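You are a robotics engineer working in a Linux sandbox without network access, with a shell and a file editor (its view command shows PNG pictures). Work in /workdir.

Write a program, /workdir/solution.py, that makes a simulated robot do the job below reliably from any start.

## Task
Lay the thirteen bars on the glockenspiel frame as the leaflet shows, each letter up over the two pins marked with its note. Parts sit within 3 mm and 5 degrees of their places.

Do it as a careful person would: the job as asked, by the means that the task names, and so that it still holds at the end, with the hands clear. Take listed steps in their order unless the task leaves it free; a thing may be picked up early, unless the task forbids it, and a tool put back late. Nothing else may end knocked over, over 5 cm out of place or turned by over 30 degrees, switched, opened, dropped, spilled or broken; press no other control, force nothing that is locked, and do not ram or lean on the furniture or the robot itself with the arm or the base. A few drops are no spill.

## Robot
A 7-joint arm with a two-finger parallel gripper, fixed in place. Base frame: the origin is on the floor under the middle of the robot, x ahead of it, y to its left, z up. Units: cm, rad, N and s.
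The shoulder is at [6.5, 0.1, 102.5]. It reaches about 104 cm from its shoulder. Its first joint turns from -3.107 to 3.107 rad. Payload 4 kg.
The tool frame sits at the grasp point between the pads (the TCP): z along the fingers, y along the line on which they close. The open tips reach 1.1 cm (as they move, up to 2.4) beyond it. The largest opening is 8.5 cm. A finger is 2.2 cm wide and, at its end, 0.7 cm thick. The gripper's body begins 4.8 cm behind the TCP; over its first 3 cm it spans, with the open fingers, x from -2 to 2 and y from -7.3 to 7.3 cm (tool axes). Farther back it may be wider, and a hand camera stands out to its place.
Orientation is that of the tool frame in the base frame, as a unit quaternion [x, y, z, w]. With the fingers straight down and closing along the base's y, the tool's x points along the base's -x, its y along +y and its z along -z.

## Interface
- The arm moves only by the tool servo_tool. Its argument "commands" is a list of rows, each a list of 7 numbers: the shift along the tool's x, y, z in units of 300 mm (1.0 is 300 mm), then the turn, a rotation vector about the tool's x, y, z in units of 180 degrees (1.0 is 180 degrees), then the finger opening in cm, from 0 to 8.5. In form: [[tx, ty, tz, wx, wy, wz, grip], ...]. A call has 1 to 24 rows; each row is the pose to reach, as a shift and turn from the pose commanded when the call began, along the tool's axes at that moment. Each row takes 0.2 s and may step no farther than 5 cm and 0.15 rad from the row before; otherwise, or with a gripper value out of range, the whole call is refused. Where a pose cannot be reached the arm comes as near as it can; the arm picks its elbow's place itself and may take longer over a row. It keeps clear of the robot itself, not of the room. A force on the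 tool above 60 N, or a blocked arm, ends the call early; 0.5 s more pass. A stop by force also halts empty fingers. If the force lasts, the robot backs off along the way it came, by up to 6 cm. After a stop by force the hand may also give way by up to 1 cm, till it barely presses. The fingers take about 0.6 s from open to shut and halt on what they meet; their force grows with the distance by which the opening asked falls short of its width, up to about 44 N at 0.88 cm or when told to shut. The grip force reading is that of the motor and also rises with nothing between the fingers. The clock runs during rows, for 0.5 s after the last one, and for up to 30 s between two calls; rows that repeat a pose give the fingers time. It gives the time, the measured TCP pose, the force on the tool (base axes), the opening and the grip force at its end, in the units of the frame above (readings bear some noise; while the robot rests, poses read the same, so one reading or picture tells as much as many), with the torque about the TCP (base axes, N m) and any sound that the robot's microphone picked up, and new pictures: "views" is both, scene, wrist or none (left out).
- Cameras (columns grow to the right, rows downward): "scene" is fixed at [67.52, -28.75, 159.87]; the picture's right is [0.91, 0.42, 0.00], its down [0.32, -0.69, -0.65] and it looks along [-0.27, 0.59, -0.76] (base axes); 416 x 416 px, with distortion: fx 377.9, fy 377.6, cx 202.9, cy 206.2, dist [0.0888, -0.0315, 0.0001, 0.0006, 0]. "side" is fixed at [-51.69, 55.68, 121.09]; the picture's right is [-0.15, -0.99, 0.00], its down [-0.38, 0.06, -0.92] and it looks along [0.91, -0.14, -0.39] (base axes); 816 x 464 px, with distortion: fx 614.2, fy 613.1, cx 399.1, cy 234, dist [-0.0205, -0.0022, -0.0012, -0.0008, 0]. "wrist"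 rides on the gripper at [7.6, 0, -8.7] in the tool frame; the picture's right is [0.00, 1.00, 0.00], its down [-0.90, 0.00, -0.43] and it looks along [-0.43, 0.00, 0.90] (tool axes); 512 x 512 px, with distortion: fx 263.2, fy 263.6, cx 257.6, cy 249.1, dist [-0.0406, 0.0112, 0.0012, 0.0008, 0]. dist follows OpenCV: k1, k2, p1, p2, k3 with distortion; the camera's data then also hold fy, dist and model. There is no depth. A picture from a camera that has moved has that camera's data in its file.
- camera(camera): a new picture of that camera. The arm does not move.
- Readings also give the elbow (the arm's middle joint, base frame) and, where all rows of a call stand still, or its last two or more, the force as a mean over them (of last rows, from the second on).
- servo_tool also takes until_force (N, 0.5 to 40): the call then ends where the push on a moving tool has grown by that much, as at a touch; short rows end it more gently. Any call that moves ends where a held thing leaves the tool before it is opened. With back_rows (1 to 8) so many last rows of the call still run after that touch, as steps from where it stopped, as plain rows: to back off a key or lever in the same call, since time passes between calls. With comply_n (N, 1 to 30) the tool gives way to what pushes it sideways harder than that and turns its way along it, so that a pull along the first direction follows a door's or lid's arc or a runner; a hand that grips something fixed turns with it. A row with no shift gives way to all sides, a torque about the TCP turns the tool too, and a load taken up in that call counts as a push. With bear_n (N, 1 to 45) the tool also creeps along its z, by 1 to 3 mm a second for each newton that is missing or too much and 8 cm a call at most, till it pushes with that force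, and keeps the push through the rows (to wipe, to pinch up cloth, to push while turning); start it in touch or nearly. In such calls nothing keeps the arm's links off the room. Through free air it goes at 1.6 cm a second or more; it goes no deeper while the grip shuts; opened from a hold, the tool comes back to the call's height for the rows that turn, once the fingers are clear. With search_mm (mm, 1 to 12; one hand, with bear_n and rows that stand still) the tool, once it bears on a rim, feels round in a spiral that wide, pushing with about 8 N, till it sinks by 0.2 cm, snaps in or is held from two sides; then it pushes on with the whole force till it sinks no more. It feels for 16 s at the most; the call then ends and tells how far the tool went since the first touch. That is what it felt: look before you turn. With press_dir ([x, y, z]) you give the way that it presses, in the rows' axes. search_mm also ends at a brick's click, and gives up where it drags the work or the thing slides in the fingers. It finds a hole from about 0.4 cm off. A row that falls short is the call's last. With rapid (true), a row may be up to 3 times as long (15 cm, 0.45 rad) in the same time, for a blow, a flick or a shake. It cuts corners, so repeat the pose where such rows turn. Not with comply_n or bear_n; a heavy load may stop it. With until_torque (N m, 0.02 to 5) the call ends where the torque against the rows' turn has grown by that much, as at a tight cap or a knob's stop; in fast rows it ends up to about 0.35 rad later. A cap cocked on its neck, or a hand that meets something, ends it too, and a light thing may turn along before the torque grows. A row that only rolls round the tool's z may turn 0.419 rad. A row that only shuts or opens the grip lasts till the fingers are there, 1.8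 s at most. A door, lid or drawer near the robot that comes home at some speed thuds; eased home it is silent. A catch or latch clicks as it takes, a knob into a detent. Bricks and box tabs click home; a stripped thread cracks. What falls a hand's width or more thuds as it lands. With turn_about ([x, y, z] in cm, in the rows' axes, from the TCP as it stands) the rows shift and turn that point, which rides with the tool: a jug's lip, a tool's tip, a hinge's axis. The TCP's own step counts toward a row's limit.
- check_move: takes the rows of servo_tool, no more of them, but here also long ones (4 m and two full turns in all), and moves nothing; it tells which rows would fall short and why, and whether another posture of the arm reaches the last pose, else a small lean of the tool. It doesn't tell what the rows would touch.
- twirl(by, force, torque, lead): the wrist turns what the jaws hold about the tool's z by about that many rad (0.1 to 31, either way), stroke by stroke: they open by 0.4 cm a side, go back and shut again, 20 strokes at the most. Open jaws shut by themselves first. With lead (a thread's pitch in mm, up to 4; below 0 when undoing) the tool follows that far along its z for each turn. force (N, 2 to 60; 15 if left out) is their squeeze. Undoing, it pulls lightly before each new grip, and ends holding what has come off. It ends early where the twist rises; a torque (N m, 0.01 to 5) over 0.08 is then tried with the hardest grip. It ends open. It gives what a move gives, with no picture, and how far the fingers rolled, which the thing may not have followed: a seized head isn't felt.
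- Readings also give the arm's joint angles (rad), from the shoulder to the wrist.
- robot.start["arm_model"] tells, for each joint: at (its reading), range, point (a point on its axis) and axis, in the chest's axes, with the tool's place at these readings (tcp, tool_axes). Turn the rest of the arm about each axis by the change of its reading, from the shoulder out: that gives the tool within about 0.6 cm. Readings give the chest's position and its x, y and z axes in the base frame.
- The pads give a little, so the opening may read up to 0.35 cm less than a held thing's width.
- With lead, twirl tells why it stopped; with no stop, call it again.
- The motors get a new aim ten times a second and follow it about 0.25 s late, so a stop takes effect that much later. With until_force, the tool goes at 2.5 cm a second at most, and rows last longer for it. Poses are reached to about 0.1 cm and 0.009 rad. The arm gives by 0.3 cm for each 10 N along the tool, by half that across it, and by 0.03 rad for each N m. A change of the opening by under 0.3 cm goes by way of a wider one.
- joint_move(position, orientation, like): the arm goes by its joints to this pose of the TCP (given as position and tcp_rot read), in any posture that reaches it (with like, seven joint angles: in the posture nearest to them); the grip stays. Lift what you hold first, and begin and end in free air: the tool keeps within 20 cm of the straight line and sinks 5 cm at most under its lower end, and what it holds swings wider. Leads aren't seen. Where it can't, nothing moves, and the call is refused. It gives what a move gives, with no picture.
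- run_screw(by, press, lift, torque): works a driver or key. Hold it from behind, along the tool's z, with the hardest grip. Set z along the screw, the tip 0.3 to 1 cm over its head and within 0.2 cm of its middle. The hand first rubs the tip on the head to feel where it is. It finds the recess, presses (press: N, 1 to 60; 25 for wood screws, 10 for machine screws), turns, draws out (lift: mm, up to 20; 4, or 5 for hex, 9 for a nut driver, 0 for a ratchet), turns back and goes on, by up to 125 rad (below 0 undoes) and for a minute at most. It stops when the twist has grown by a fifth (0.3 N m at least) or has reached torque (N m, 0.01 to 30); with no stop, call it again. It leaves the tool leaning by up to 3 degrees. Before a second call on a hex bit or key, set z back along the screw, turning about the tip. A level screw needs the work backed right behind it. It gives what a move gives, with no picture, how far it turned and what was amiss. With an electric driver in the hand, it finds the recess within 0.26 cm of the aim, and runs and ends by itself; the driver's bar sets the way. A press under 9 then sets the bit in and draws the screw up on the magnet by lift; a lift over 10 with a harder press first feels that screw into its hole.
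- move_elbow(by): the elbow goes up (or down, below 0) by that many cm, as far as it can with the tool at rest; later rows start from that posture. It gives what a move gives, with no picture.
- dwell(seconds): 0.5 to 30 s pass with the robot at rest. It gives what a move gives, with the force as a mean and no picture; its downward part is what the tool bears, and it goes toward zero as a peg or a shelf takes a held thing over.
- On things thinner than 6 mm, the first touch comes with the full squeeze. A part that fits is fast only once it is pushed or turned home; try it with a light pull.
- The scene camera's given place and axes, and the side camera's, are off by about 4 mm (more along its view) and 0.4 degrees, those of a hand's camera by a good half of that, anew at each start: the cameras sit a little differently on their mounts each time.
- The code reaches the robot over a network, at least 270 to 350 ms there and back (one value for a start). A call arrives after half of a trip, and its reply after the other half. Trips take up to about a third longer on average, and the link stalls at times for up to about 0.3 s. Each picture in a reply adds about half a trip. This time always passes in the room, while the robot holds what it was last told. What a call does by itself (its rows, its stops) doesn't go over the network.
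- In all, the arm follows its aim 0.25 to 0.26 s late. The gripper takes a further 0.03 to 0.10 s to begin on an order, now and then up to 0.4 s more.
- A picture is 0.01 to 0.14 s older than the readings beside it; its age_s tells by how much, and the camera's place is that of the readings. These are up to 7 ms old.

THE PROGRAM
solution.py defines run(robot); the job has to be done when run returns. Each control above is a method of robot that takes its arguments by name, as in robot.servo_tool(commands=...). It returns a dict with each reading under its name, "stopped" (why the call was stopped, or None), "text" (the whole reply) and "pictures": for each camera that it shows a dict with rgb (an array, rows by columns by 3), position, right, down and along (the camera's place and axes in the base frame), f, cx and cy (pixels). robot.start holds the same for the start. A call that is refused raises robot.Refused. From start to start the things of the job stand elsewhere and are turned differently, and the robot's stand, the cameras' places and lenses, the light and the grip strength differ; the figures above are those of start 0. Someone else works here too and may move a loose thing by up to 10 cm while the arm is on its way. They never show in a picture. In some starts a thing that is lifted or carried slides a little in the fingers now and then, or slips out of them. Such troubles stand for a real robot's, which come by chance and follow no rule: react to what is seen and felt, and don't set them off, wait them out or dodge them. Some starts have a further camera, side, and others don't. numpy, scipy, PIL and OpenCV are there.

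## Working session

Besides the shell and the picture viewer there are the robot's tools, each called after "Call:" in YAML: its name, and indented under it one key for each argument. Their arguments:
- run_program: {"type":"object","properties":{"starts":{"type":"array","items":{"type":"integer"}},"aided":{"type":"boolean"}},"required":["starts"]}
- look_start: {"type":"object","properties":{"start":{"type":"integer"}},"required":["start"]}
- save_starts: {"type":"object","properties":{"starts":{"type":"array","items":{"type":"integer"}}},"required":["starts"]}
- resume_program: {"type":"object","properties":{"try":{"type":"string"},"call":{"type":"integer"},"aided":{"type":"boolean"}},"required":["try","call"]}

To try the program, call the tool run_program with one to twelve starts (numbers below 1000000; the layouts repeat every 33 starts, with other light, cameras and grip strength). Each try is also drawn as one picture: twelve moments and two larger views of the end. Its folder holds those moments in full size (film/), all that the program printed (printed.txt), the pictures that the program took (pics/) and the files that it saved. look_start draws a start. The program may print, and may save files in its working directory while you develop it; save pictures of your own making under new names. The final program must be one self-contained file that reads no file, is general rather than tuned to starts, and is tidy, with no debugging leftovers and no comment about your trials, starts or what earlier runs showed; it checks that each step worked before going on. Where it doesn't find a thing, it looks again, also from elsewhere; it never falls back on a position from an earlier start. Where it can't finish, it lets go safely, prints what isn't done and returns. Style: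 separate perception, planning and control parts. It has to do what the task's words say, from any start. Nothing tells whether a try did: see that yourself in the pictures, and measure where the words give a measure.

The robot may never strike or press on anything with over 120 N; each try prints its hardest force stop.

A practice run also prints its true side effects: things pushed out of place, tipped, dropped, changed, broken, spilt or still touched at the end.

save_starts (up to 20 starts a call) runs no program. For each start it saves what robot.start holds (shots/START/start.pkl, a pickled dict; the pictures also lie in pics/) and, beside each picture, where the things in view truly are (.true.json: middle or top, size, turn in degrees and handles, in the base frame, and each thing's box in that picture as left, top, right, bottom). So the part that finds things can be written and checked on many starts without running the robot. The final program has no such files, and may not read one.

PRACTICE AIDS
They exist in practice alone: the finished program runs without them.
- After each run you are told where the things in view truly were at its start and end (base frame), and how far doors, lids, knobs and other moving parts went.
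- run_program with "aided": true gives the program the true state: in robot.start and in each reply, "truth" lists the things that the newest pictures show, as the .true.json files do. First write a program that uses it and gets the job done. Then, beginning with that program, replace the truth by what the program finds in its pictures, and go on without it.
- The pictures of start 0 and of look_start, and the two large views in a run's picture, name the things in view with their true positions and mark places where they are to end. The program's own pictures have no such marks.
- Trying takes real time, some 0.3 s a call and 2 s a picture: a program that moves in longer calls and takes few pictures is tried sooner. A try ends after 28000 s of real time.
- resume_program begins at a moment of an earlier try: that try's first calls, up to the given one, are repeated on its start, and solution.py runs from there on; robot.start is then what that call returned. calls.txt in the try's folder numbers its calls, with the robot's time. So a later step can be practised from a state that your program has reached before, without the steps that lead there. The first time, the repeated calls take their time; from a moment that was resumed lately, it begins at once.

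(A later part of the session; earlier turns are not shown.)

```bash
cd /workdir; cat src/p5*.py
```

```text
# =============================================================================
# Control
# =============================================================================

WIDE_OPEN = 8.5
TIME_LIMIT = 3000                             # s; no further search is begun after this

# How to look at a place: the aim to the right of it, and the hand's lean and roll.  Slanted views get round glare.
STEEP_VIEWS = [(0, 0.1, 0), (-2, 0.3, 0.25), (2, 0.1, -0.25)]
SLANTED_VIEWS = [(0, 0.1, 0), (0, 0.1, 0.5), (0, 0.65, 0), (0, 0.1, -0.5), (0, -0.3, 0)]


class Setback(Exception):
    """A step did not work out."""


class OutOfTime(Exception):
    """The job has taken too long to go on with it."""


@contextmanager
def reporting(step):
    """Tells of a setback within a step, and carries on after the step."""
    try:
        yield
    except Setback as setback:
        print(f"{step}: {setback}")


class Arm:
    """Moves the hand, and keeps the robot's latest readings."""

    def __init__(self, robot):
        self.robot = robot
        self.opening = WIDE_OPEN
        self.load = None                      # least width of what the fingers should be holding
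        self.mount_error = np.zeros(6)
        self.take(robot.start)

    def call(self, control, **arguments):
        try:
            return control(**arguments)
        except self.robot.Refused as refusal:
            raise Setback(f"the robot refused: {refusal}") from None

    def take(self, reply):
        self.reply = reply
        tcp = Pose(np.array(reply["position"], float), Rotation.from_quat(reply["tcp_rot"]).as_matrix())
        self.hand = tcp.shifted(TIP_LENGTH * tcp.axes[:, 2])

    def view(self, camera="wrist"):
        """A camera's picture with the hand where it is."""
        if camera not in self.reply.get("pictures", {}):
            self.reply["pictures"] = self.call(self.robot.camera, camera=camera)["pictures"]
        picture = self.reply["pictures"][camera]
        return View(picture, self.reply["finger_gap"], self.mount_error) if camera == "wrist" else View(picture)

    def path(self, waypoints, step):
        poses, start = [], self.hand
        for end in waypoints:
            swing = Rotation.from_matrix(start.axes.T @ end.axes).as_rotvec()
            count = int(max(np.linalg.norm(end.at - start.at) / step, np.linalg.norm(swing) / 0.12) + 1)
            poses += [start.nudged(np.r_[0, 0, 0, share * swing]).shifted(share * (end.at - start.at))
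                      for share in np.arange(1, count + 1) / count]
            start = end
        return poses

    def is_at(self, pose, tolerance):
        miss = pose.inverse() @ self.hand
        return np.linalg.norm(miss.at) < tolerance and Rotation.from_matrix(miss.axes).magnitude() < 0.1 * tolerance

    def follow(self, poses, look=False, **options):
        """Sends poses as rows, until one is not reached."""
        tip = Pose(TIP_LENGTH * UP, np.eye(3))
        for first in range(0, len(poses), 24):
            batch = poses[first:first + 24]
            changes = [tip @ self.hand.inverse() @ pose @ tip.inverse() for pose in batch]
            rows = [np.r_[c.at / 30, Rotation.from_matrix(c.axes).as_rotvec() / np.pi, self.opening].tolist()
                    for c in changes]
            views = "wrist" if look and first + 24 >= len(poses) else "none"
            self.take(self.call(self.robot.servo_tool, commands=rows, views=views, **options))
            if self.load and self.reply["finger_gap"] < self.load - 0.35:
                self.load = None
                raise Setback("the bar slipped out of the fingers")
            if self.reply["stopped"] or not self.is_at(batch[-1], 1.5):
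                return

    def move(self, *waypoints, step=3.0, look=False):
        """Goes through free air, and checks that the hand arrived."""
        goal = waypoints[-1]
        self.follow(self.path(waypoints, step) + [goal] * look, look)
        if not self.reply["stopped"] and not self.is_at(goal, 0.6) and self.is_at(goal, 2.0):
            self.follow(self.path([goal], step) + [goal], look)
        if not self.is_at(goal, 0.6):
            raise Setback(f"the hand did not arrive: {self.reply['stopped'] or 'out of reach'}")

    def feel(self, goal, force=4.0, step=0.3):
        """Goes slowly down to a pose, or until the hand touches.  Returns how much higher it stopped."""
        self.follow(self.path([goal], step), until_force=force)
        return self.hand.at[2] - goal.at[2]

    def rise(self, height):
        if self.hand.at[2] < height - 0.3:
            self.move(at_height(self.hand, height), step=2.0)

    def open(self, opening):
        self.opening, self.load = opening, None
        self.follow([self.hand] * 3)

    def shut_on(self, width, squeeze=1.0):
        """Grips a bar that is so wide between the fingers, or with None one that may sit anyhow."""
        least, most = (width, width) if width else (BAR_THICKNESS, BAR_WIDTH)
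        self.opening = max(least - squeeze, 0.0)
        self.follow([self.hand] * 4)
        if not least - 0.3 < self.reply["finger_gap"] < most + 0.3:
            raise Setback("the fingers did not close on a bar")
        self.load = least


class Job:
    """Finds the frame and the bars, and lays the bars one by one."""

    def __init__(self, robot):
        self.arm = Arm(robot)
        self.cameras = list(robot.start["pictures"])
        self.planner = Planner(np.add(robot.start["chest position"], robot.start["arm_model"]["point"][1]))
        self.frame = None
        self.rests = []                       # the middles of the bar rests
        self.laid = set()                     # notes of the bars that lie on their pins
        self.loose = {}                       # note -> any other bar, as it was last seen
        self.last_place = {}                  # note -> where to begin the search for it
        self.failed = []                      # grasps that did not get hold of the bar in work
        self.taken_at = None                  # the hand's pose where it took the bar that it holds

    @property
    def desk(self):
        return self.frame.at[2] - FELT_HEIGHT

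    @property
    def ahead(self):
        return self.frame.heading + np.pi / 2

    @property
    def carry_height(self):
        return self.desk + 6.5

    def laid_bars(self, frame=None):
        return [Bar(note, slot(frame or self.frame, note)) for note in SCALE if note in self.laid]

    def known_bars(self, but=None):
        return [bar for bar in (*self.laid_bars(), *self.loose.values()) if bar.note != but]

    def unknown_notes(self):
        return [note for note in SCALE if note not in self.laid and note not in self.loose]

    def unfinished(self):
        return [note for note in LEAFLET_ORDER if note not in self.laid]

    def record(self, bar):
        self.lose_sight_of(bar.note, bar.pose.at)
        if is_seated(bar, self.frame):
            self.laid.add(bar.note)
        else:
            self.loose[bar.note] = bar

    def lose_sight_of(self, note, place):
        self.laid.discard(note)
        self.loose.pop(note, None)
        self.last_place[note] = place

    def travel(self, goal, look=False):
        """Goes to a pose at a safe height, and to and from the frame by way of its open front."""
        if goal is None:
            raise Setback("a place is out of reach")
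        height = self.carry_height
        start, end = (at_height(pose, max(pose.at[2], height)) for pose in (self.arm.hand, goal))
        waypoints = [start] if self.arm.hand.at[2] < height - 0.3 else []
        (x0, y0, _), (x1, y1, _) = self.frame.inner([start.at, end.at])
        if max(abs(x0), abs(x1)) > 14 and min(abs(x0), abs(x1)) < 14 and (y0 if abs(x0) < 14 else y1) > -4:
            side = np.sign(x0 if abs(x0) > 14 else x1)
            corner = self.frame.outer([8 * side, -7, min(start.at[2], end.at[2]) - self.frame.at[2]])
            waypoints.append(Pose(corner, (start if abs(x0) < 14 else end).axes))
        if goal.at[2] < height - 0.3:
            waypoints.append(end)
        self.arm.move(*waypoints, goal, look=look)

    def look_from(self, hand):
        self.travel(hand, look=True)
        return self.arm.view()

    # ---- finding things ----

    def find_frame(self):
        """Looks for the frame with all cameras, and then along the arm's reach."""
        middle = np.r_[self.planner.shoulder[:2], USUAL_DESK_HEIGHT + FELT_HEIGHT]
        start = self.planner.bearing(self.arm.hand.at)
        for bearing in [None] + [start + swing for swing in (0, -0.6, 0.6, -1.2, 1.2)]:
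            if bearing is not None:
                point = middle + turn("z", bearing) @ [40, 0, 25]
                self.arm.move(Pose(point, hand_axes(bearing, 0.3)), look=True)
            views = [self.arm.view(camera) for camera in self.cameras]
            self.frame, score = max((search_frame(view, middle, 90) for view in views), key=lambda found: found[1])
            if score > 0.45 and self.measure_frame():
                return find_rests(views, self.frame.shifted((MAT_HEIGHT - FELT_HEIGHT) * UP), 55)
        raise Setback("the frame is nowhere to be seen")

    def measure_frame(self):
        """Measures the frame, and the hand camera's mounting, from several sides."""
        first = self.planner.viewpoint(self.frame.outer([0, -1, 0]), self.ahead, 13)
        if first is None:
            return False
        self.arm.move(at_height(first, max(first.at[2], self.arm.hand.at[2])), first, look=True)
        views = [self.arm.view()]
        frame, score = search_frame(views[0], self.frame.at, 14)
        if score < 0.3:
            return False
        self.frame = fit_frame(views, frame, reaches=(10, 6, 3))[0]
        for x, swing, lean, roll in ((-5, 0.9, 0.1, 0), (0, 0, 0.5, 0), (5, -0.9, 0.1, 0), (0, 0, 0.1, 0.35)):
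            hand = self.planner.viewpoint(self.frame.outer([x, 0, 0]), self.ahead + swing, 9, lean, roll)
            if hand is not None:
                views.append(self.look_from(hand))
        frame, error, agreement = fit_frame(views, self.frame, reaches=(12, 8, 4, 2, 2), calibrate=True)
        if agreement < 0.6:
            return False
        self.frame, self.arm.mount_error = frame, error
        return True

    def track_frame(self, view, *more_bars):
        """Updates the frame's pose from a picture.  Returns whether it stands where it is expected."""
        frame, _, agreement = fit_frame([view], self.frame, [*self.known_bars(), *more_bars])
        if agreement < 0.5 or np.linalg.norm(frame.at - self.frame.at) > 0.4:
            return False
        self.frame = frame
        return True

    def refind_frame(self):
        """Looks for the frame again, round the place where it stood."""
        for x in (0, -8, 8):
            view = self.look_from(self.planner.viewpoint(self.frame.outer([x, -3, 0]), self.ahead, 14))
            frame, score = search_frame(view, self.frame.at, 15, self.laid)
            if score > 0.25:
                frame, _, agreement = fit_frame([view], frame, self.laid_bars(frame), (10, 6, 3, 2))
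                if agreement > 0.45:
                    self.frame = frame
                    return
        raise Setback("the frame is nowhere to be seen")

    def inspect(self, point, thorough=False):
        """Looks at the bars round a point; if thorough, also for those that lie tilted, face down or in glare."""
        plane = Pose(np.r_[point[:2], self.desk + REST_HEIGHT + BAR_THICKNESS], self.frame.axes)
        hands = [self.planner.viewpoint(plane.outer([x, 0, 0]), self.ahead, 10, lean, roll)
                 for x, lean, roll in (SLANTED_VIEWS if thorough else STEEP_VIEWS)]
        hands = [hand for hand in hands if hand]
        if len(hands) < 3:
            return
        self.arm.opening = WIDE_OPEN
        views = [self.look_from(hand) for hand in hands]
        missing = self.unknown_notes() if thorough else []
        expected = self.known_bars() + [Bar(note, slot(self.frame, note)) for note in missing]
        expected = [bar for bar in expected if covers(plane, SURVEY_RADIUS + 5, bar.pose.at)]
        for bar in expected:
            if thorough and bar.note in self.loose and covers(plane, SURVEY_RADIUS, bar.pose.at):
                self.lose_sight_of(bar.note, bar.pose.at)
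        for bar in find_bars(views, plane, self.frame, expected, self.unknown_notes() * thorough, thorough):
            self.record(bar)

    def search(self, note):
        """Looks for a bar where it was last, or else on the bar rests, and then all along the desk."""
        places = [self.frame.outer([x, y, 0]) for x in (0, -22, 22, -42, 42) for y in (-13, 0)]
        if note in self.last_place:
            x, y, _ = self.frame.inner(self.last_place[note])
            last = self.frame.outer([x, min(y, 5), 0])
            places = [last] + sorted(places, key=lambda place: np.linalg.norm(place - last))
        else:
            places = self.rests + places
        for place in places:
            if self.arm.reply["clock"] > TIME_LIMIT:
                raise OutOfTime("the search has taken too long")
            with reporting(f"looking for {note}"):
                self.inspect(place, thorough=True)
            if note not in self.unknown_notes():
                return True
        return False

    def bare_place(self, bar):
        """A place on the desk, in front of the frame if that is free, with room to turn a bar."""
        plane = staging_place(self.frame)
        self.arm.opening = WIDE_OPEN
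        views = [self.look_from(self.planner.viewpoint(plane.outer([x, -2, 0]), self.ahead, 13)) for x in (-3, 3)]
        place, bareness = find_bare_desk(views, plane, (10, 4), self.frame, bar, self.known_bars(but=bar.note))
        if bareness < 0.5:
            raise Setback("there is no bare place on the desk")
        return Pose(place, plane.axes)

    # ---- handling a bar ----

    def look_closely(self, note, hand):
        """Looks at a bar from just over it.  Returns how it has moved since it was last seen."""
        bar = self.loose[note]
        view = self.look_from(at_height(hand, max(bar.pose.at[2] + 4, self.desk + 5)))
        if bar.letter_score > LEGIBLE and bar.pose.axes[2, 2] > 0.9:
            seen = follow_bar([view], note, bar.pose, LEVEL_SPREAD)
        else:
            outline = fit_bar([view], bar.pose, LENGTH[note], LEVEL_SPREAD)
            seen = replace(bar, pose=outline.pose) if outline.score > FAINT_OUTLINE else None
        if seen is None or np.linalg.norm(seen.pose.at - bar.pose.at) > 1.0:
            raise Setback("the bar is not where it was")
        self.loose[note] = seen
        return seen.pose @ bar.pose.inverse()

    def read_closely(self, note):
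        """Looks from just over it at a bar that has shown no letter.  Returns whether it shows one there."""
        self.arm.opening = BAR_WIDTH + 1.2
        self.look_closely(note, self.planner.over(self.loose[note]))
        bar = self.loose[note]
        outline = Outline(bar.pose, LENGTH[note], bar.outline_score)
        for named in name_bars([self.arm.view()], [outline], self.frame, []):
            self.lose_sight_of(note, bar.pose.at)
            self.record(named)
            return True
        return False

    def pick(self, note, grasp):
        """Takes a bar and lifts it.  Returns the bar's pose in the hand."""
        self.arm.opening = BAR_WIDTH + 1.2
        hand = self.look_closely(note, grasp.hand) @ grasp.hand
        self.arm.opening = grasp.opening
        self.arm.move(hand.shifted(2.2 * UP), step=1.5)
        self.failed.append(grasp)
        if self.arm.feel(hand) > grasp.spare + 0.1:
            raise Setback("the fingers met something beside the bar")
        self.arm.shut_on(grasp.width)
        self.failed.pop()
        self.taken_at = self.arm.hand
        held = self.arm.hand.inverse() @ self.loose.pop(note).pose
        self.arm.rise(self.carry_height)
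        return held

    def place(self, note, held):
        """Carries a bar to its pins, lowers it over them and lets go."""
        hover = (PIN_HEIGHT + 1.2) * UP
        for _ in range(5):
            view = self.look_from(slot(self.frame, note).shifted(hover) @ held.inverse())
            seen = follow_bar([view], note, self.arm.hand @ held, (0.2, 0.08, 0.2, 0.005, 0.04, 0.008))
            if seen is None:
                raise Setback("the bar does not sit in the fingers as it should")
            held = self.arm.hand.inverse() @ seen.pose
            if not self.track_frame(view, seen):
                self.refind_frame()
                continue
            seat = slot(self.frame, note) @ held.inverse()
            if np.linalg.norm((seat.at - self.arm.hand.at)[:2]) > 1.0:
                continue
            for _ in range(3):
                self.arm.move(seat.shifted((PIN_HEIGHT + 0.4) * UP), step=1.0)
                if np.linalg.norm((seat.at - self.arm.hand.at)[:2]) < 0.08:
                    break
            lowest = self.frame.at[2] + 0.05 + corner_drop(seat)
            short = self.arm.feel(at_height(seat, max(seat.at[2] + 0.1, lowest)), step=0.25)
            if short < 0.2 or self.arm.hand.at[2] - seat.at[2] < PIN_HEIGHT - 0.5:
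                self.arm.open(BAR_WIDTH + 0.25)
                self.arm.rise(self.frame.at[2] + 3)
                self.laid.add(note)
                return
            self.arm.move(seat.shifted(hover), step=1.0)
        raise Setback("the bar does not go over its pins")

    def check_seats(self, notes, viewpoint):
        """Looks whether laid bars lie on their pins; those that do not will be searched for."""
        view = self.look_from(viewpoint())
        if not self.track_frame(view):
            self.refind_frame()
            view = self.look_from(viewpoint())
        for note in notes:
            bar = follow_bar([view], note, slot(self.frame, note), (0.15, 0.1, 0.2, 0.02, 0.04, 0.02))
            if bar is None or not is_seated(bar, self.frame):
                self.lose_sight_of(note, slot(self.frame, note).at)

    def set_down(self, hand):
        """Lowers the held bar to a pose, or until it touches, and lets go."""
        self.travel(hand and hand.shifted(2.5 * UP))
        opening = self.arm.reply["finger_gap"] + 1.2
        self.arm.feel(at_height(hand, max(hand.at[2], self.desk + 0.05 + corner_drop(hand, opening))))
        self.arm.open(opening)
        self.arm.rise(self.carry_height)

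    def flip(self, note):
        """Turns over a bar that lies face down on bare desk: up on its end, and down on its back."""
        heading, half = self.planner.flip_heading(self.loose[note]), LENGTH[note] / 2
        if heading is None:
            raise Setback("the hand cannot turn the bar over there")
        self.arm.opening = BAR_WIDTH + 1.2
        self.look_closely(note, Pose(self.loose[note].pose.at, hand_axes(heading)))
        middle = np.r_[self.loose[note].pose.at[:2], self.desk]
        self.arm.move(on_corner(middle + 4 * UP, heading, FLIP_LEANS[0]), on_corner(middle + UP, heading, FLIP_LEANS[0]))
        if self.arm.feel(on_corner(middle + 0.05 * UP, heading, FLIP_LEANS[0])) > 0.3:
            raise Setback("the fingers met something beside the bar")
        self.arm.shut_on(BAR_WIDTH, squeeze=0.7)
        self.taken_at = None
        self.lose_sight_of(note, middle + turn("z", heading) @ [half, 0, 0])
        self.arm.move(*(on_corner(middle + (half + 1.3) * UP, heading, lean) for lean in (FLIP_LEANS[0], 0, FLIP_LEANS[1])),
                      step=2.0)
        self.arm.feel(on_corner(middle + (half - 1.5) * UP, heading, FLIP_LEANS[1]), force=2.5, step=0.4)
        corner = self.arm.hand.outer([-FINGER_HALF_WIDTH, 0, 0])
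        self.arm.move(*flip_arc(corner, heading, half, self.desk), step=0.7)
        self.arm.open(BAR_WIDTH + 1.5)
        self.arm.rise(self.carry_height)

    def drag(self, note):
        """Slides a bar that the fingers cannot get round, by pressing on it."""
        self.arm.opening, self.failed = BAR_WIDTH + 1.2, []
        self.look_closely(note, self.planner.over(self.loose[note]))
        hand, way = self.planner.over(self.loose[note]), way_out(self.loose[note], self.frame)
        self.arm.open(0.0)
        self.arm.move(hand.shifted(2.5 * UP))
        self.arm.feel(hand)
        self.arm.follow(self.arm.path([self.arm.hand.shifted(way)], 0.25), bear_n=5)
        self.arm.rise(self.carry_height)
        self.lose_sight_of(note, hand.at + way)

    def rearrange(self, note, grasp):
        """Brings a bar that lies awkwardly a step nearer to lying letter up, the right way round."""
        bar, place = self.loose[note], self.bare_place(self.loose[note])
        local = place.inverse() @ bar.pose
        if local.axes[2, 2] < -0.98 and abs(local.axes[0, 0]) > 0.96 and (np.abs(local.at) < (6, 2.5, 0.6)).all():
            return self.flip(note)
        hand = self.planner.set_down(bar, self.pick(note, grasp), place)
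        self.set_down(hand)
        self.lose_sight_of(note, place.at)

    def let_go(self):
        """Puts back what the hand holds, or else puts it down where it is, and gets the fingers clear."""
        if self.arm.load and self.taken_at:
            with reporting("putting the bar back"):
                self.set_down(self.taken_at)
        if self.arm.load:
            self.arm.feel(at_height(self.arm.hand, self.desk + corner_drop(self.arm.hand, BAR_WIDTH)))
        if self.arm.hand.at[2] < self.carry_height - 2 or self.arm.load:
            self.arm.open(min(self.arm.reply["finger_gap"] + 0.4, WIDE_OPEN))
        self.arm.rise(self.carry_height)

    # ---- the whole job ----

    def advance(self, note):
        """Lays a loose bar on its pins, or else prepares it for that."""
        if self.loose[note].pose.axes[2, 2] < -ON_EDGE and self.read_closely(note):
            return
        grasp = self.planner.grasp(self.loose[note], self.frame, self.known_bars(but=note), self.failed)
        if grasp is None or len(self.failed) >= 3:
            return self.drag(note)
        if not grasp.direct:
            return self.rearrange(note, grasp)
        self.place(note, self.pick(note, grasp))
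        self.check_seats([note], lambda: self.planner.viewpoint(slot(self.frame, note).at, self.ahead, 4.5))

    def lay(self, note):
        self.failed = []
        for _ in range(10):
            try:
                if note in self.unknown_notes() and not self.search(note):
                    return print(f"{note}: the bar is nowhere to be seen")
                if note in self.laid:
                    return
                self.advance(note)
            except Setback as setback:
                print(f"{note}: {setback}")
                with reporting("letting go"):
                    self.let_go()
                self.lose_sight_of(note, self.loose[note].pose.at if note in self.loose else self.arm.hand.at)

    def review(self):
        """Looks over the laid bars once more, each half of the frame from above."""
        self.arm.opening = WIDE_OPEN
        for side in (-1, 1):
            self.check_seats([note for note in SCALE if note in self.laid and np.copysign(1, COLUMN[note]) == side],
                             lambda: self.planner.viewpoint(self.frame.outer([5 * side, -1, 0]), self.ahead, 11))

    def work(self):
        self.rests = [rest for rest in self.find_frame() if self.frame.inner(rest)[1] < 5]
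        for rest in self.rests:
            if self.unknown_notes():
                with reporting("looking at a bar rest"):
                    self.inspect(rest)
        for _ in range(3):
            for note in self.unfinished():
                self.lay(note)
            with reporting("looking over the frame"):
                self.review()
            if not self.unfinished():
                break

    def withdraw(self):
        if self.frame:
            self.let_go()
            self.arm.rise(self.desk + 15)


def run(robot):
    job = Job(robot)
    try:
        job.work()
    except (Setback, OutOfTime) as reason:
        print("Stopped:", reason)
    with reporting("withdrawing"):
        job.withdraw()
    if job.unfinished():
        print("Not done: these bars are not on their pins:", ", ".join(job.unfinished()))
    else:
        print("All thirteen bars lie on their pins.")
```

```bash
cd /workdir; cp -r src src_v3; cat dev/build.sh; dev/build.sh; tail -5 solution.py; ls dev; cat dev/show.sh
```

```text
#!/bin/bash
cd /workdir; cat src/p*.py > solution.py; for f in "$@"; do cat dev/$f.py >> solution.py; done; python -c "import solution" && wc -l solution.py
1379 solution.py
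        job.withdraw()
    if job.unfinished():
        print("Not done: these bars are not on their pins:", ", ".join(job.unfinished()))
    else:
        print("All thirteen bars lie on their pins.")
a.png
aided1.py
aided2.py
aided3.py
b.png
build.sh
c.png
cal.pkl
d.png
drop.py
drops.py
ev.sh
exp4.py
explore_base.py
fit_frame.py
fit_pins.py
geo.py
ld.py
lib.py
moved.py
show.sh
sub.py
summ.py
t1.py
t10.py
t11.py
t12.py
t13.py
t14.py
t15.py
t16.py
t17.py
t18.py
t19.py
t2.py
t3.py
t4.py
t5.py
t6.py
t7.py
t8.py
t9.py
truth.py
wrap.py
x5.npy
#!/bin/bash
# brief view of a run's log: only what is out of the ordinary
python3 - "$@" <<'P'
import sys,re
for r in sys.argv[1:]:
    print('==',r); L=open(f'/workdir/runs/{r}/log.txt').read().split('\n'); hot=0
    for l in L:
        m=re.search(r'err \[\s*(\S+)\s+(\S+)\s+(\S+?)\s*\] (\S+) tilt (\S+)',l)
        bad=m and (max(abs(float(m[k])) for k in (1,2,3))>0.35 or float(m[5])>5 or 'up-' in l)
        key=re.search(r'INJECT|PRINT|FAILED|Traceback|Error|drag|flip|set_down|bare_place|None\)|False\)|follow_bar.*None|cpu|find_bars',l)
        if 'INJECT' in l or 'PRINT' in l: hot=3
        if bad or key or (hot and re.search('grasp|search_frame|STOP',l)):
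            print(l[:150]); hot-=bool(hot and 'grasp' in l)
P
```

Call:
run_program:
  starts: [44]

```text
start 44: the program ran to its end; ended at 356 s after 163 calls; force stops 0; side effects: none; picture: runs/021_start44/film.png
truly, at the start (base frame, cm): natural note bar middle [20.5, 68.4, 77.9], turned -44.0 degrees; sharp note bar middle [26.8, 63.3, 77.9], turned -42.0 degrees; natural note bar middle [72.9, 11.5, 77.9], turned -51.0 degrees; sharp note bar middle [60.8, 25.9, 77.9], turned -50.0 degrees; natural note bar middle [14.7, 74.0, 77.9], turned -44.0 degrees; natural note bar middle [64.2, 22.6, 77.9], turned -53.0 degrees; sharp note bar middle [32.6, 57.8, 77.9], turned -41.0 degrees; natural note bar middle [23.8, 66.0, 77.9], turned -39.0 degrees; sharp note bar middle [70.0, 15.2, 77.9], turned -54.0 degrees; natural note bar middle [57.9, 29.6, 77.9], turned -53.0 degrees; sharp note bar middle [17.7, 71.3, 77.9], turned -41.0 degrees; natural note bar middle [67.1, 18.9, 77.9], turned -50.0 degrees; natural note bar middle [29.6, 60.4, 77.9], turned -44.0 degrees; bar rest middle [65.4, 20.5, 76.8], turned -52.0 degrees; drive pedal footswitch middle [71.4, 40.9, 80.6], slid to -0.0 (shut 0.0, open 0.2); glockenspiel frame middle [53.0, 53.0, 77.9], turned -45.0 degrees
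truly, at the end (base frame, cm): natural note bar middle [41.6, 56.4, 78.8], turned -45.0 degrees; sharp note bar middle [50.7, 63.4, 78.8], turned -45.0 degrees; natural note bar middle [43.9, 54.4, 78.8], turned -45.0 degrees; sharp note bar middle [52.6, 61.0, 78.8], turned -45.0 degrees; natural note bar middle [46.1, 52.7, 78.8], turned -45.0 degrees; natural note bar middle [48.2, 50.7, 78.8], turned -45.0 degrees; sharp note bar middle [56.3, 56.7, 78.8], turned -45.0 degrees; natural note bar middle [50.5, 48.9, 78.8], turned -45.0 degrees; sharp note bar middle [58.1, 54.5, 78.8], turned -45.0 degrees; natural note bar middle [52.7, 47.0, 78.8], turned -45.0 degrees; sharp note bar middle [60.1, 52.1, 78.8], turned -45.0 degrees; natural note bar middle [55.0, 45.1, 78.8], turned -45.0 degrees; natural note bar middle [57.1, 43.1, 78.8], turned -46.0 degrees; glockenspiel frame middle [52.9, 53.2, 77.9], turned -45.0 degrees; drive pedal footswitch middle [71.4, 40.9, 80.6], slid to -0.0 (shut 0.0, open 0.2); drive gain knob middle [75.2, 47.2, 80.3], turned to 135.0 degrees (shut 0.0, open 270.0)
truly, parts that move: drive pedal footswitch slides from 0 (shut) to 2 (open) mm: -0 at the start, -0 to -0 on the way, -0 at the end; drive gain knob turns from 0 (shut) to 270 (open) degrees: 135 at the start, 135 to 135 on the way, 135 at the end; echo pedal footswitch slides from 0 (shut) to 2 (open) mm: -0 at the start, -0 to -0 on the way, -0 at the end; tempo dial turns from 0 (shut) to 270 (open) degrees: 67.5 at the start, 67.5 to 67.5 on the way, 67.5 at the end; metronome switch turns from -12 (shut) to 12 (open) degrees: -12 at the start, -12 to -12 on the way, -12 at the end
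All thirteen bars lie on their pins.
```

```bash
cd /workdir; dev/show.sh 020_start53 | head -90; cat dev/drop.py; cat dev/wrap.py
```

```text
== 020_start53
#9 find_bars -> 
#13 find_bars -> 
INJECT drop at row 4 of 16
#102 place FAILED the bar slipped out of the fingers
PRINT E: the bar slipped out of the fingers
#107 find_bars -> 
#107 grasp -> G(P[ 4.41 63.47 77.54] [ 55.5   0.  180. ] op3.2 sp1.00 True) t=280
   #115 advance/place/feel STOP stopped in row 3: the force on the tool changed by as much a [28.7  49.15 82.27] [0.4, -0.3, 0.2] 2.03
   #121 advance/place/feel STOP stopped in row 2: the force on the tool changed by as much a [28.68 49.13 82.24] [0.4, -1.0, 1.2] 2.03
   #125 advance/place/feel STOP stopped in row 2: the force on the tool changed by as much a [28.76 49.16 82.23] [-0.6, -0.9, 0.9] 2.03
   #129 advance/place/feel STOP stopped in row 3: the force on the tool changed by as much a [28.77 49.18 82.21] [-0.6, 0.9, -0.1] 2.03
   #134 advance/place/feel STOP stopped in row 2: the force on the tool changed by as much a [28.73 49.2  82.22] [0.8, -0.4, 0.4] 2.03
#135 place FAILED the bar does not go over its pins
PRINT E: the bar does not go over its pins
#139 set_down -> None t=364
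#143 find_bars -> 
#143 grasp -> G(P[ 4.6  63.33 77.57] [ 55.9   0.  180. ] op3.2 sp1.00 True) t=374
   #151 advance/place/feel STOP stopped in row 2: the force on the tool changed by as much a [28.55 48.9  82.28] [-0.1, 0.0, 1.2] 2.0
   #157 advance/place/feel STOP stopped in row 2: the force on the tool changed by as much a [28.52 48.86 82.18] [-0.3, 0.5, 1.0] 2.0
   #163 advance/place/feel STOP stopped in row 3: the force on the tool changed by as much a [28.63 49.   82.25] [-0.3, -0.7, 0.5] 2.0
   #167 advance/place/feel STOP stopped in row 3: the force on the tool changed by as much a [28.5  48.84 82.18] [0.6, 0.4, 1.0] 2.0
   #171 advance/place/feel STOP stopped in row 3: the force on the tool changed by as much a [28.47 48.83 82.16] [-0.4, -0.5, 0.1] 2.0
#172 place FAILED the bar does not go over its pins
PRINT E: the bar does not go over its pins
#176 set_down -> None t=458
#180 find_bars -> 
#180 grasp -> G(P[ 4.54 63.45 77.55] [ 56.6   0.  180. ] op3.2 sp1.00 True) t=469
   #190 advance/place/feel STOP stopped in row 2: the force on the tool changed by as much a [28.49 48.82 81.84] [0.6, -1.0, 0.1] 2.01
#192 follow_bar E -> E [28.77 49.16 81.58] h45 up1.00 o0.71 l0.85 | err [0.27 0.26 0.28] -0 tilt 6 t=520
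   #196 advance/place/feel STOP stopped in row 4: the force on the tool changed by as much a [28.2  48.64 80.97] [0.5, -0.5, -0.4] 1.93
#199 follow_bar E -> E [28.72 49.02 79.19] h45 up1.00 o0.62 l0.92 | err [ 0.02  0.02 -0.91] 0 tilt 12 t=530
#204 find_bars -> 
        E [28.67 49.03 78.79] h45 up1.00 o0.39 l0.96 | err [-0.03  0.03 -1.31] 0 tilt 12 t=542
#204 grasp -> G(P[53.95 18.11 76.89] [ 48.   0. 180.] op3.2 sp1.00 True) t=542
   #213 advance/place/feel STOP stopped in row 3: the force on the tool changed by as much a [30.8  47.16 82.12] [1.4, -1.1, 1.5] 2.01
   #218 advance/place/feel STOP stopped in row 3: the force on the tool changed by as much a [30.76 47.14 82.14] [1.7, -0.3, 1.9] 2.01
   #222 advance/place/feel STOP stopped in row 3: the force on the tool changed by as much a [30.83 47.11 82.12] [0.5, -0.5, 1.2] 2.01
   #226 advance/place/feel STOP stopped in row 4: the force on the tool changed by as much a [30.76 47.14 81.69] [0.5, 0.0, -0.6] 2.01
   #230 advance/place/feel STOP stopped in row 3: the force on the tool changed by as much a [30.77 47.15 81.67] [-0.2, 0.7, 0.7] 2.01
#231 place FAILED the bar does not go over its pins
PRINT F: the bar does not go over its pins
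#235 set_down -> None t=627
#240 find_bars -> 
#240 grasp -> G(P[54.25 18.08 76.89] [ 48.8   0.  180. ] op3.2 sp1.00 True) t=639
#255 find_bars -> 
#259 find_bars -> 
#264 find_bars -> 
#268 find_bars -> 
#273 find_bars -> 
#278 find_bars -> 
        E [28.11 49.86 79.83] h25 up1.00 o0.63 l0.89 | err [0.11 0.06 0.03] 0 tilt 10 t=913
#283 find_bars -> 
        E [28.15 49.92 79.83] h25 up1.00 o0.66 l0.89 | err [0.15 0.12 0.03] 0 tilt 10 t=956
#288 find_bars -> 
#293 find_bars -> 
#298 find_bars -> 
#303 find_bars -> 
PRINT G: the bar is nowhere to be seen
#303 grasp -> G(P[46.43 23.82 76.89] [ 48.1   0.  180. ] op3.2 sp1.00 True) t=1100
INJECT drop at row 3 of 10
#309 place FAILED the bar slipped out of the fingers
PRINT A: the bar slipped out of the fingers
#314 find_bars -> 
        E [28.2  49.86 79.82] h26 up1.00 o0.62 l0.92 | err [0.2  0.06 0.02] 1 tilt 10
#314 grasp -> G(P[41.71 31.82 75.97] [ 48.3   0.  180. ] op3.2 sp0.22 True) t=1151
#325 grasp -> G(P[57.5  15.01 76.89] [ 51.1   0.  180. ] op3.2 sp1.00 True) t=1202
#336 grasp -> G(P[11.33 59.93 76.89] [ 59.3   0.  180. ] op3.2 sp1.00 True) t=1226
INJECT drop at row 7 of 14
#342 place FAILED the bar slipped out of the fingers
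PRINT C': the bar slipped out of the fingers
PRINT Stopped: the search has taken too long
PRINT Not done: these bars are not on their pins: E, G, C'
cpu 555.612762202

_RNG=[]; _DROPS=[0]; DROP_P=0.35; DROP_MAX=4
def inject(r,k,kw):
    if not _RNG or len(_REC)<2: _RNG[:]=[np.random.default_rng(int(r.start['pictures']['scene']['rgb'].sum())+SEED)]; _DROPS[0]=0
    g=_RNG[0]; names=[x.name for x in traceback.extract_stack()]
    if k=='servo_tool' and _JOB and _JOB[0].arm.load and 'place' in names and 'look_from' in names and len(kw['commands'])>5 and _DROPS[0]<DROP_MAX and g.random()<DROP_P:
        _DROPS[0]+=1; rows=[list(x) for x in kw['commands']]; n=int(g.integers(len(rows)//4,len(rows)-1)); rows=rows[:n+3]
        for x in rows[n:]: x[6]=3.0
        rows+=[rows[-1][:6]+[1.0]]*3
        dlog('INJECT drop at row',n,'of',len(kw['commands']))
        return r.servo_tool(commands=rows[-24:] if len(rows)<=24 else rows[:24],views='wrist')
    return getattr(r,k)(**kw)
SEED=0


# ---------------- development recorder (not part of the final program) ----------------
import pickle, traceback, time, builtins
_LOG=[]; _REC=[]; _T0=time.process_time()
def dlog(*a): _LOG.append(' '.join(str(x) for x in a))
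def print(*a): dlog('PRINT',*a); builtins.print(*a)
np.set_printoptions(precision=2,suppress=True,linewidth=200)
def inject(r,k,kw): return getattr(r,k)(**kw)
class _Proxy:
    def __init__(s,r): s._r=r; s.start=r.start; s.Refused=r.Refused; _REC.append(dict(r.start,tag='start')); s.truth={}; s.see(r.start)
    def see(s,o):
        for t in o.get('truth') or []:
            if 'note bar' in t['name']:
                n=min(SCALE,key=lambda n:abs(LENGTH[n]-max(t['size']))+9*(('#' in n)!=('sharp' in t['name']))); s.truth[n]=t
            elif 'frame' in t['name']: s.truth['frame']=t
    def __getattr__(s,k):
        def f(**kw):
            o=inject(s._r,k,kw); s.see(o)
            st=[x.name for x in traceback.extract_stack() if x.name not in('f','w','call','inject','follow','move','run','_run','work','<module>','<listcomp>','travel')]
            d=dict(o); d['tag']='/'.join(st[-3:]); d['kw']=kw; d['frame']=_JOB and _JOB[0].frame and (_JOB[0].frame.at,_JOB[0].frame.axes); d['mount']=_JOB and _JOB[0].arm.mount_error
            if not o.get('pictures'): d.pop('truth',None)
            _REC.append(d)
            if o.get('stopped'): dlog('   #%d'%(len(_REC)-1),d['tag'],'STOP',o['stopped'][:60],np.array(o['position']),o['force'],o['finger_gap'])
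            return o
        return f
_JOB=[]
def _cmp(b):
    t=_JOB[0].arm.robot.truth.get(b.note); s='%s %s h%.0f up%.2f o%.2f l%.2f'%(b.note,b.pose.at,np.degrees(b.pose.heading),b.pose.axes[2,2],b.outline_score,b.letter_score)
    if t: s+=' | err %s %.0f tilt %s'%(b.pose.at-t['centre'],np.degrees(wrap(b.pose.heading-np.radians(t['yaw']+90))),t['tilt'])
    return s
def _short(x):
    if isinstance(x,Bar): return _cmp(x)
    if isinstance(x,Pose): return 'P%s %s'%(x.at,np.degrees(Rotation.from_matrix(x.axes).as_euler('ZYX')).round(1))
    if isinstance(x,Grasp): return 'G(%s op%.1f sp%.2f %s)'%(_short(x.hand),x.opening,x.spare,x.direct)
    if isinstance(x,list) and x and isinstance(x[0],Bar): return ''.join('\n        '+_cmp(b) for b in x)
    if isinstance(x,tuple): return ' '.join(_short(y) for y in x)
    if isinstance(x,(float,np.floating)): return '%.2f'%x
    return str(x)
def _trace(owner,name):
    g=globals(); f=g[name] if owner is None else getattr(owner,name,None)
    if f is None: return
    def w(*a,**k):
        try: r=f(*a,**k)
        except Setback as e: dlog('#%d'%(len(_REC)-1),name,'FAILED',e); raise
        if name=='follow_bar' and k.get('retry') is False: return r
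        dlog('#%d'%(len(_REC)-1),name,*[x for x in a if isinstance(x,str)],'->',_short(r),'t=%.0f'%_REC[-1].get('clock',0)); return r
    if owner is None: g[name]=w
    else: setattr(owner,name,w)
for _n in('search_frame','fit_frame','follow_bar','find_bars','find_bare_desk'): _trace(None,_n)
for _n in('pick','place','flip','set_down','bare_place','drag'): _trace(Job,_n)
_trace(Planner,'grasp')
TIME_LIMIT=1200
_trace(Arm,'feel')
_init=Job.__init__
def _i(s,r): _init(s,r); _JOB.append(s)
Job.__init__=_i
_run=run
def run(robot):
    del _LOG[:],_REC[:],_JOB[:]
    try: _run(_Proxy(robot))
    except Exception: dlog(traceback.format_exc()); builtins.print('CRASH')
    finally:
        dlog('cpu',time.process_time()-_T0)
        open('log.txt','w').write('\n'.join(_LOG)+'\n'); pickle.dump(_REC,open('log.pkl','wb'))
```

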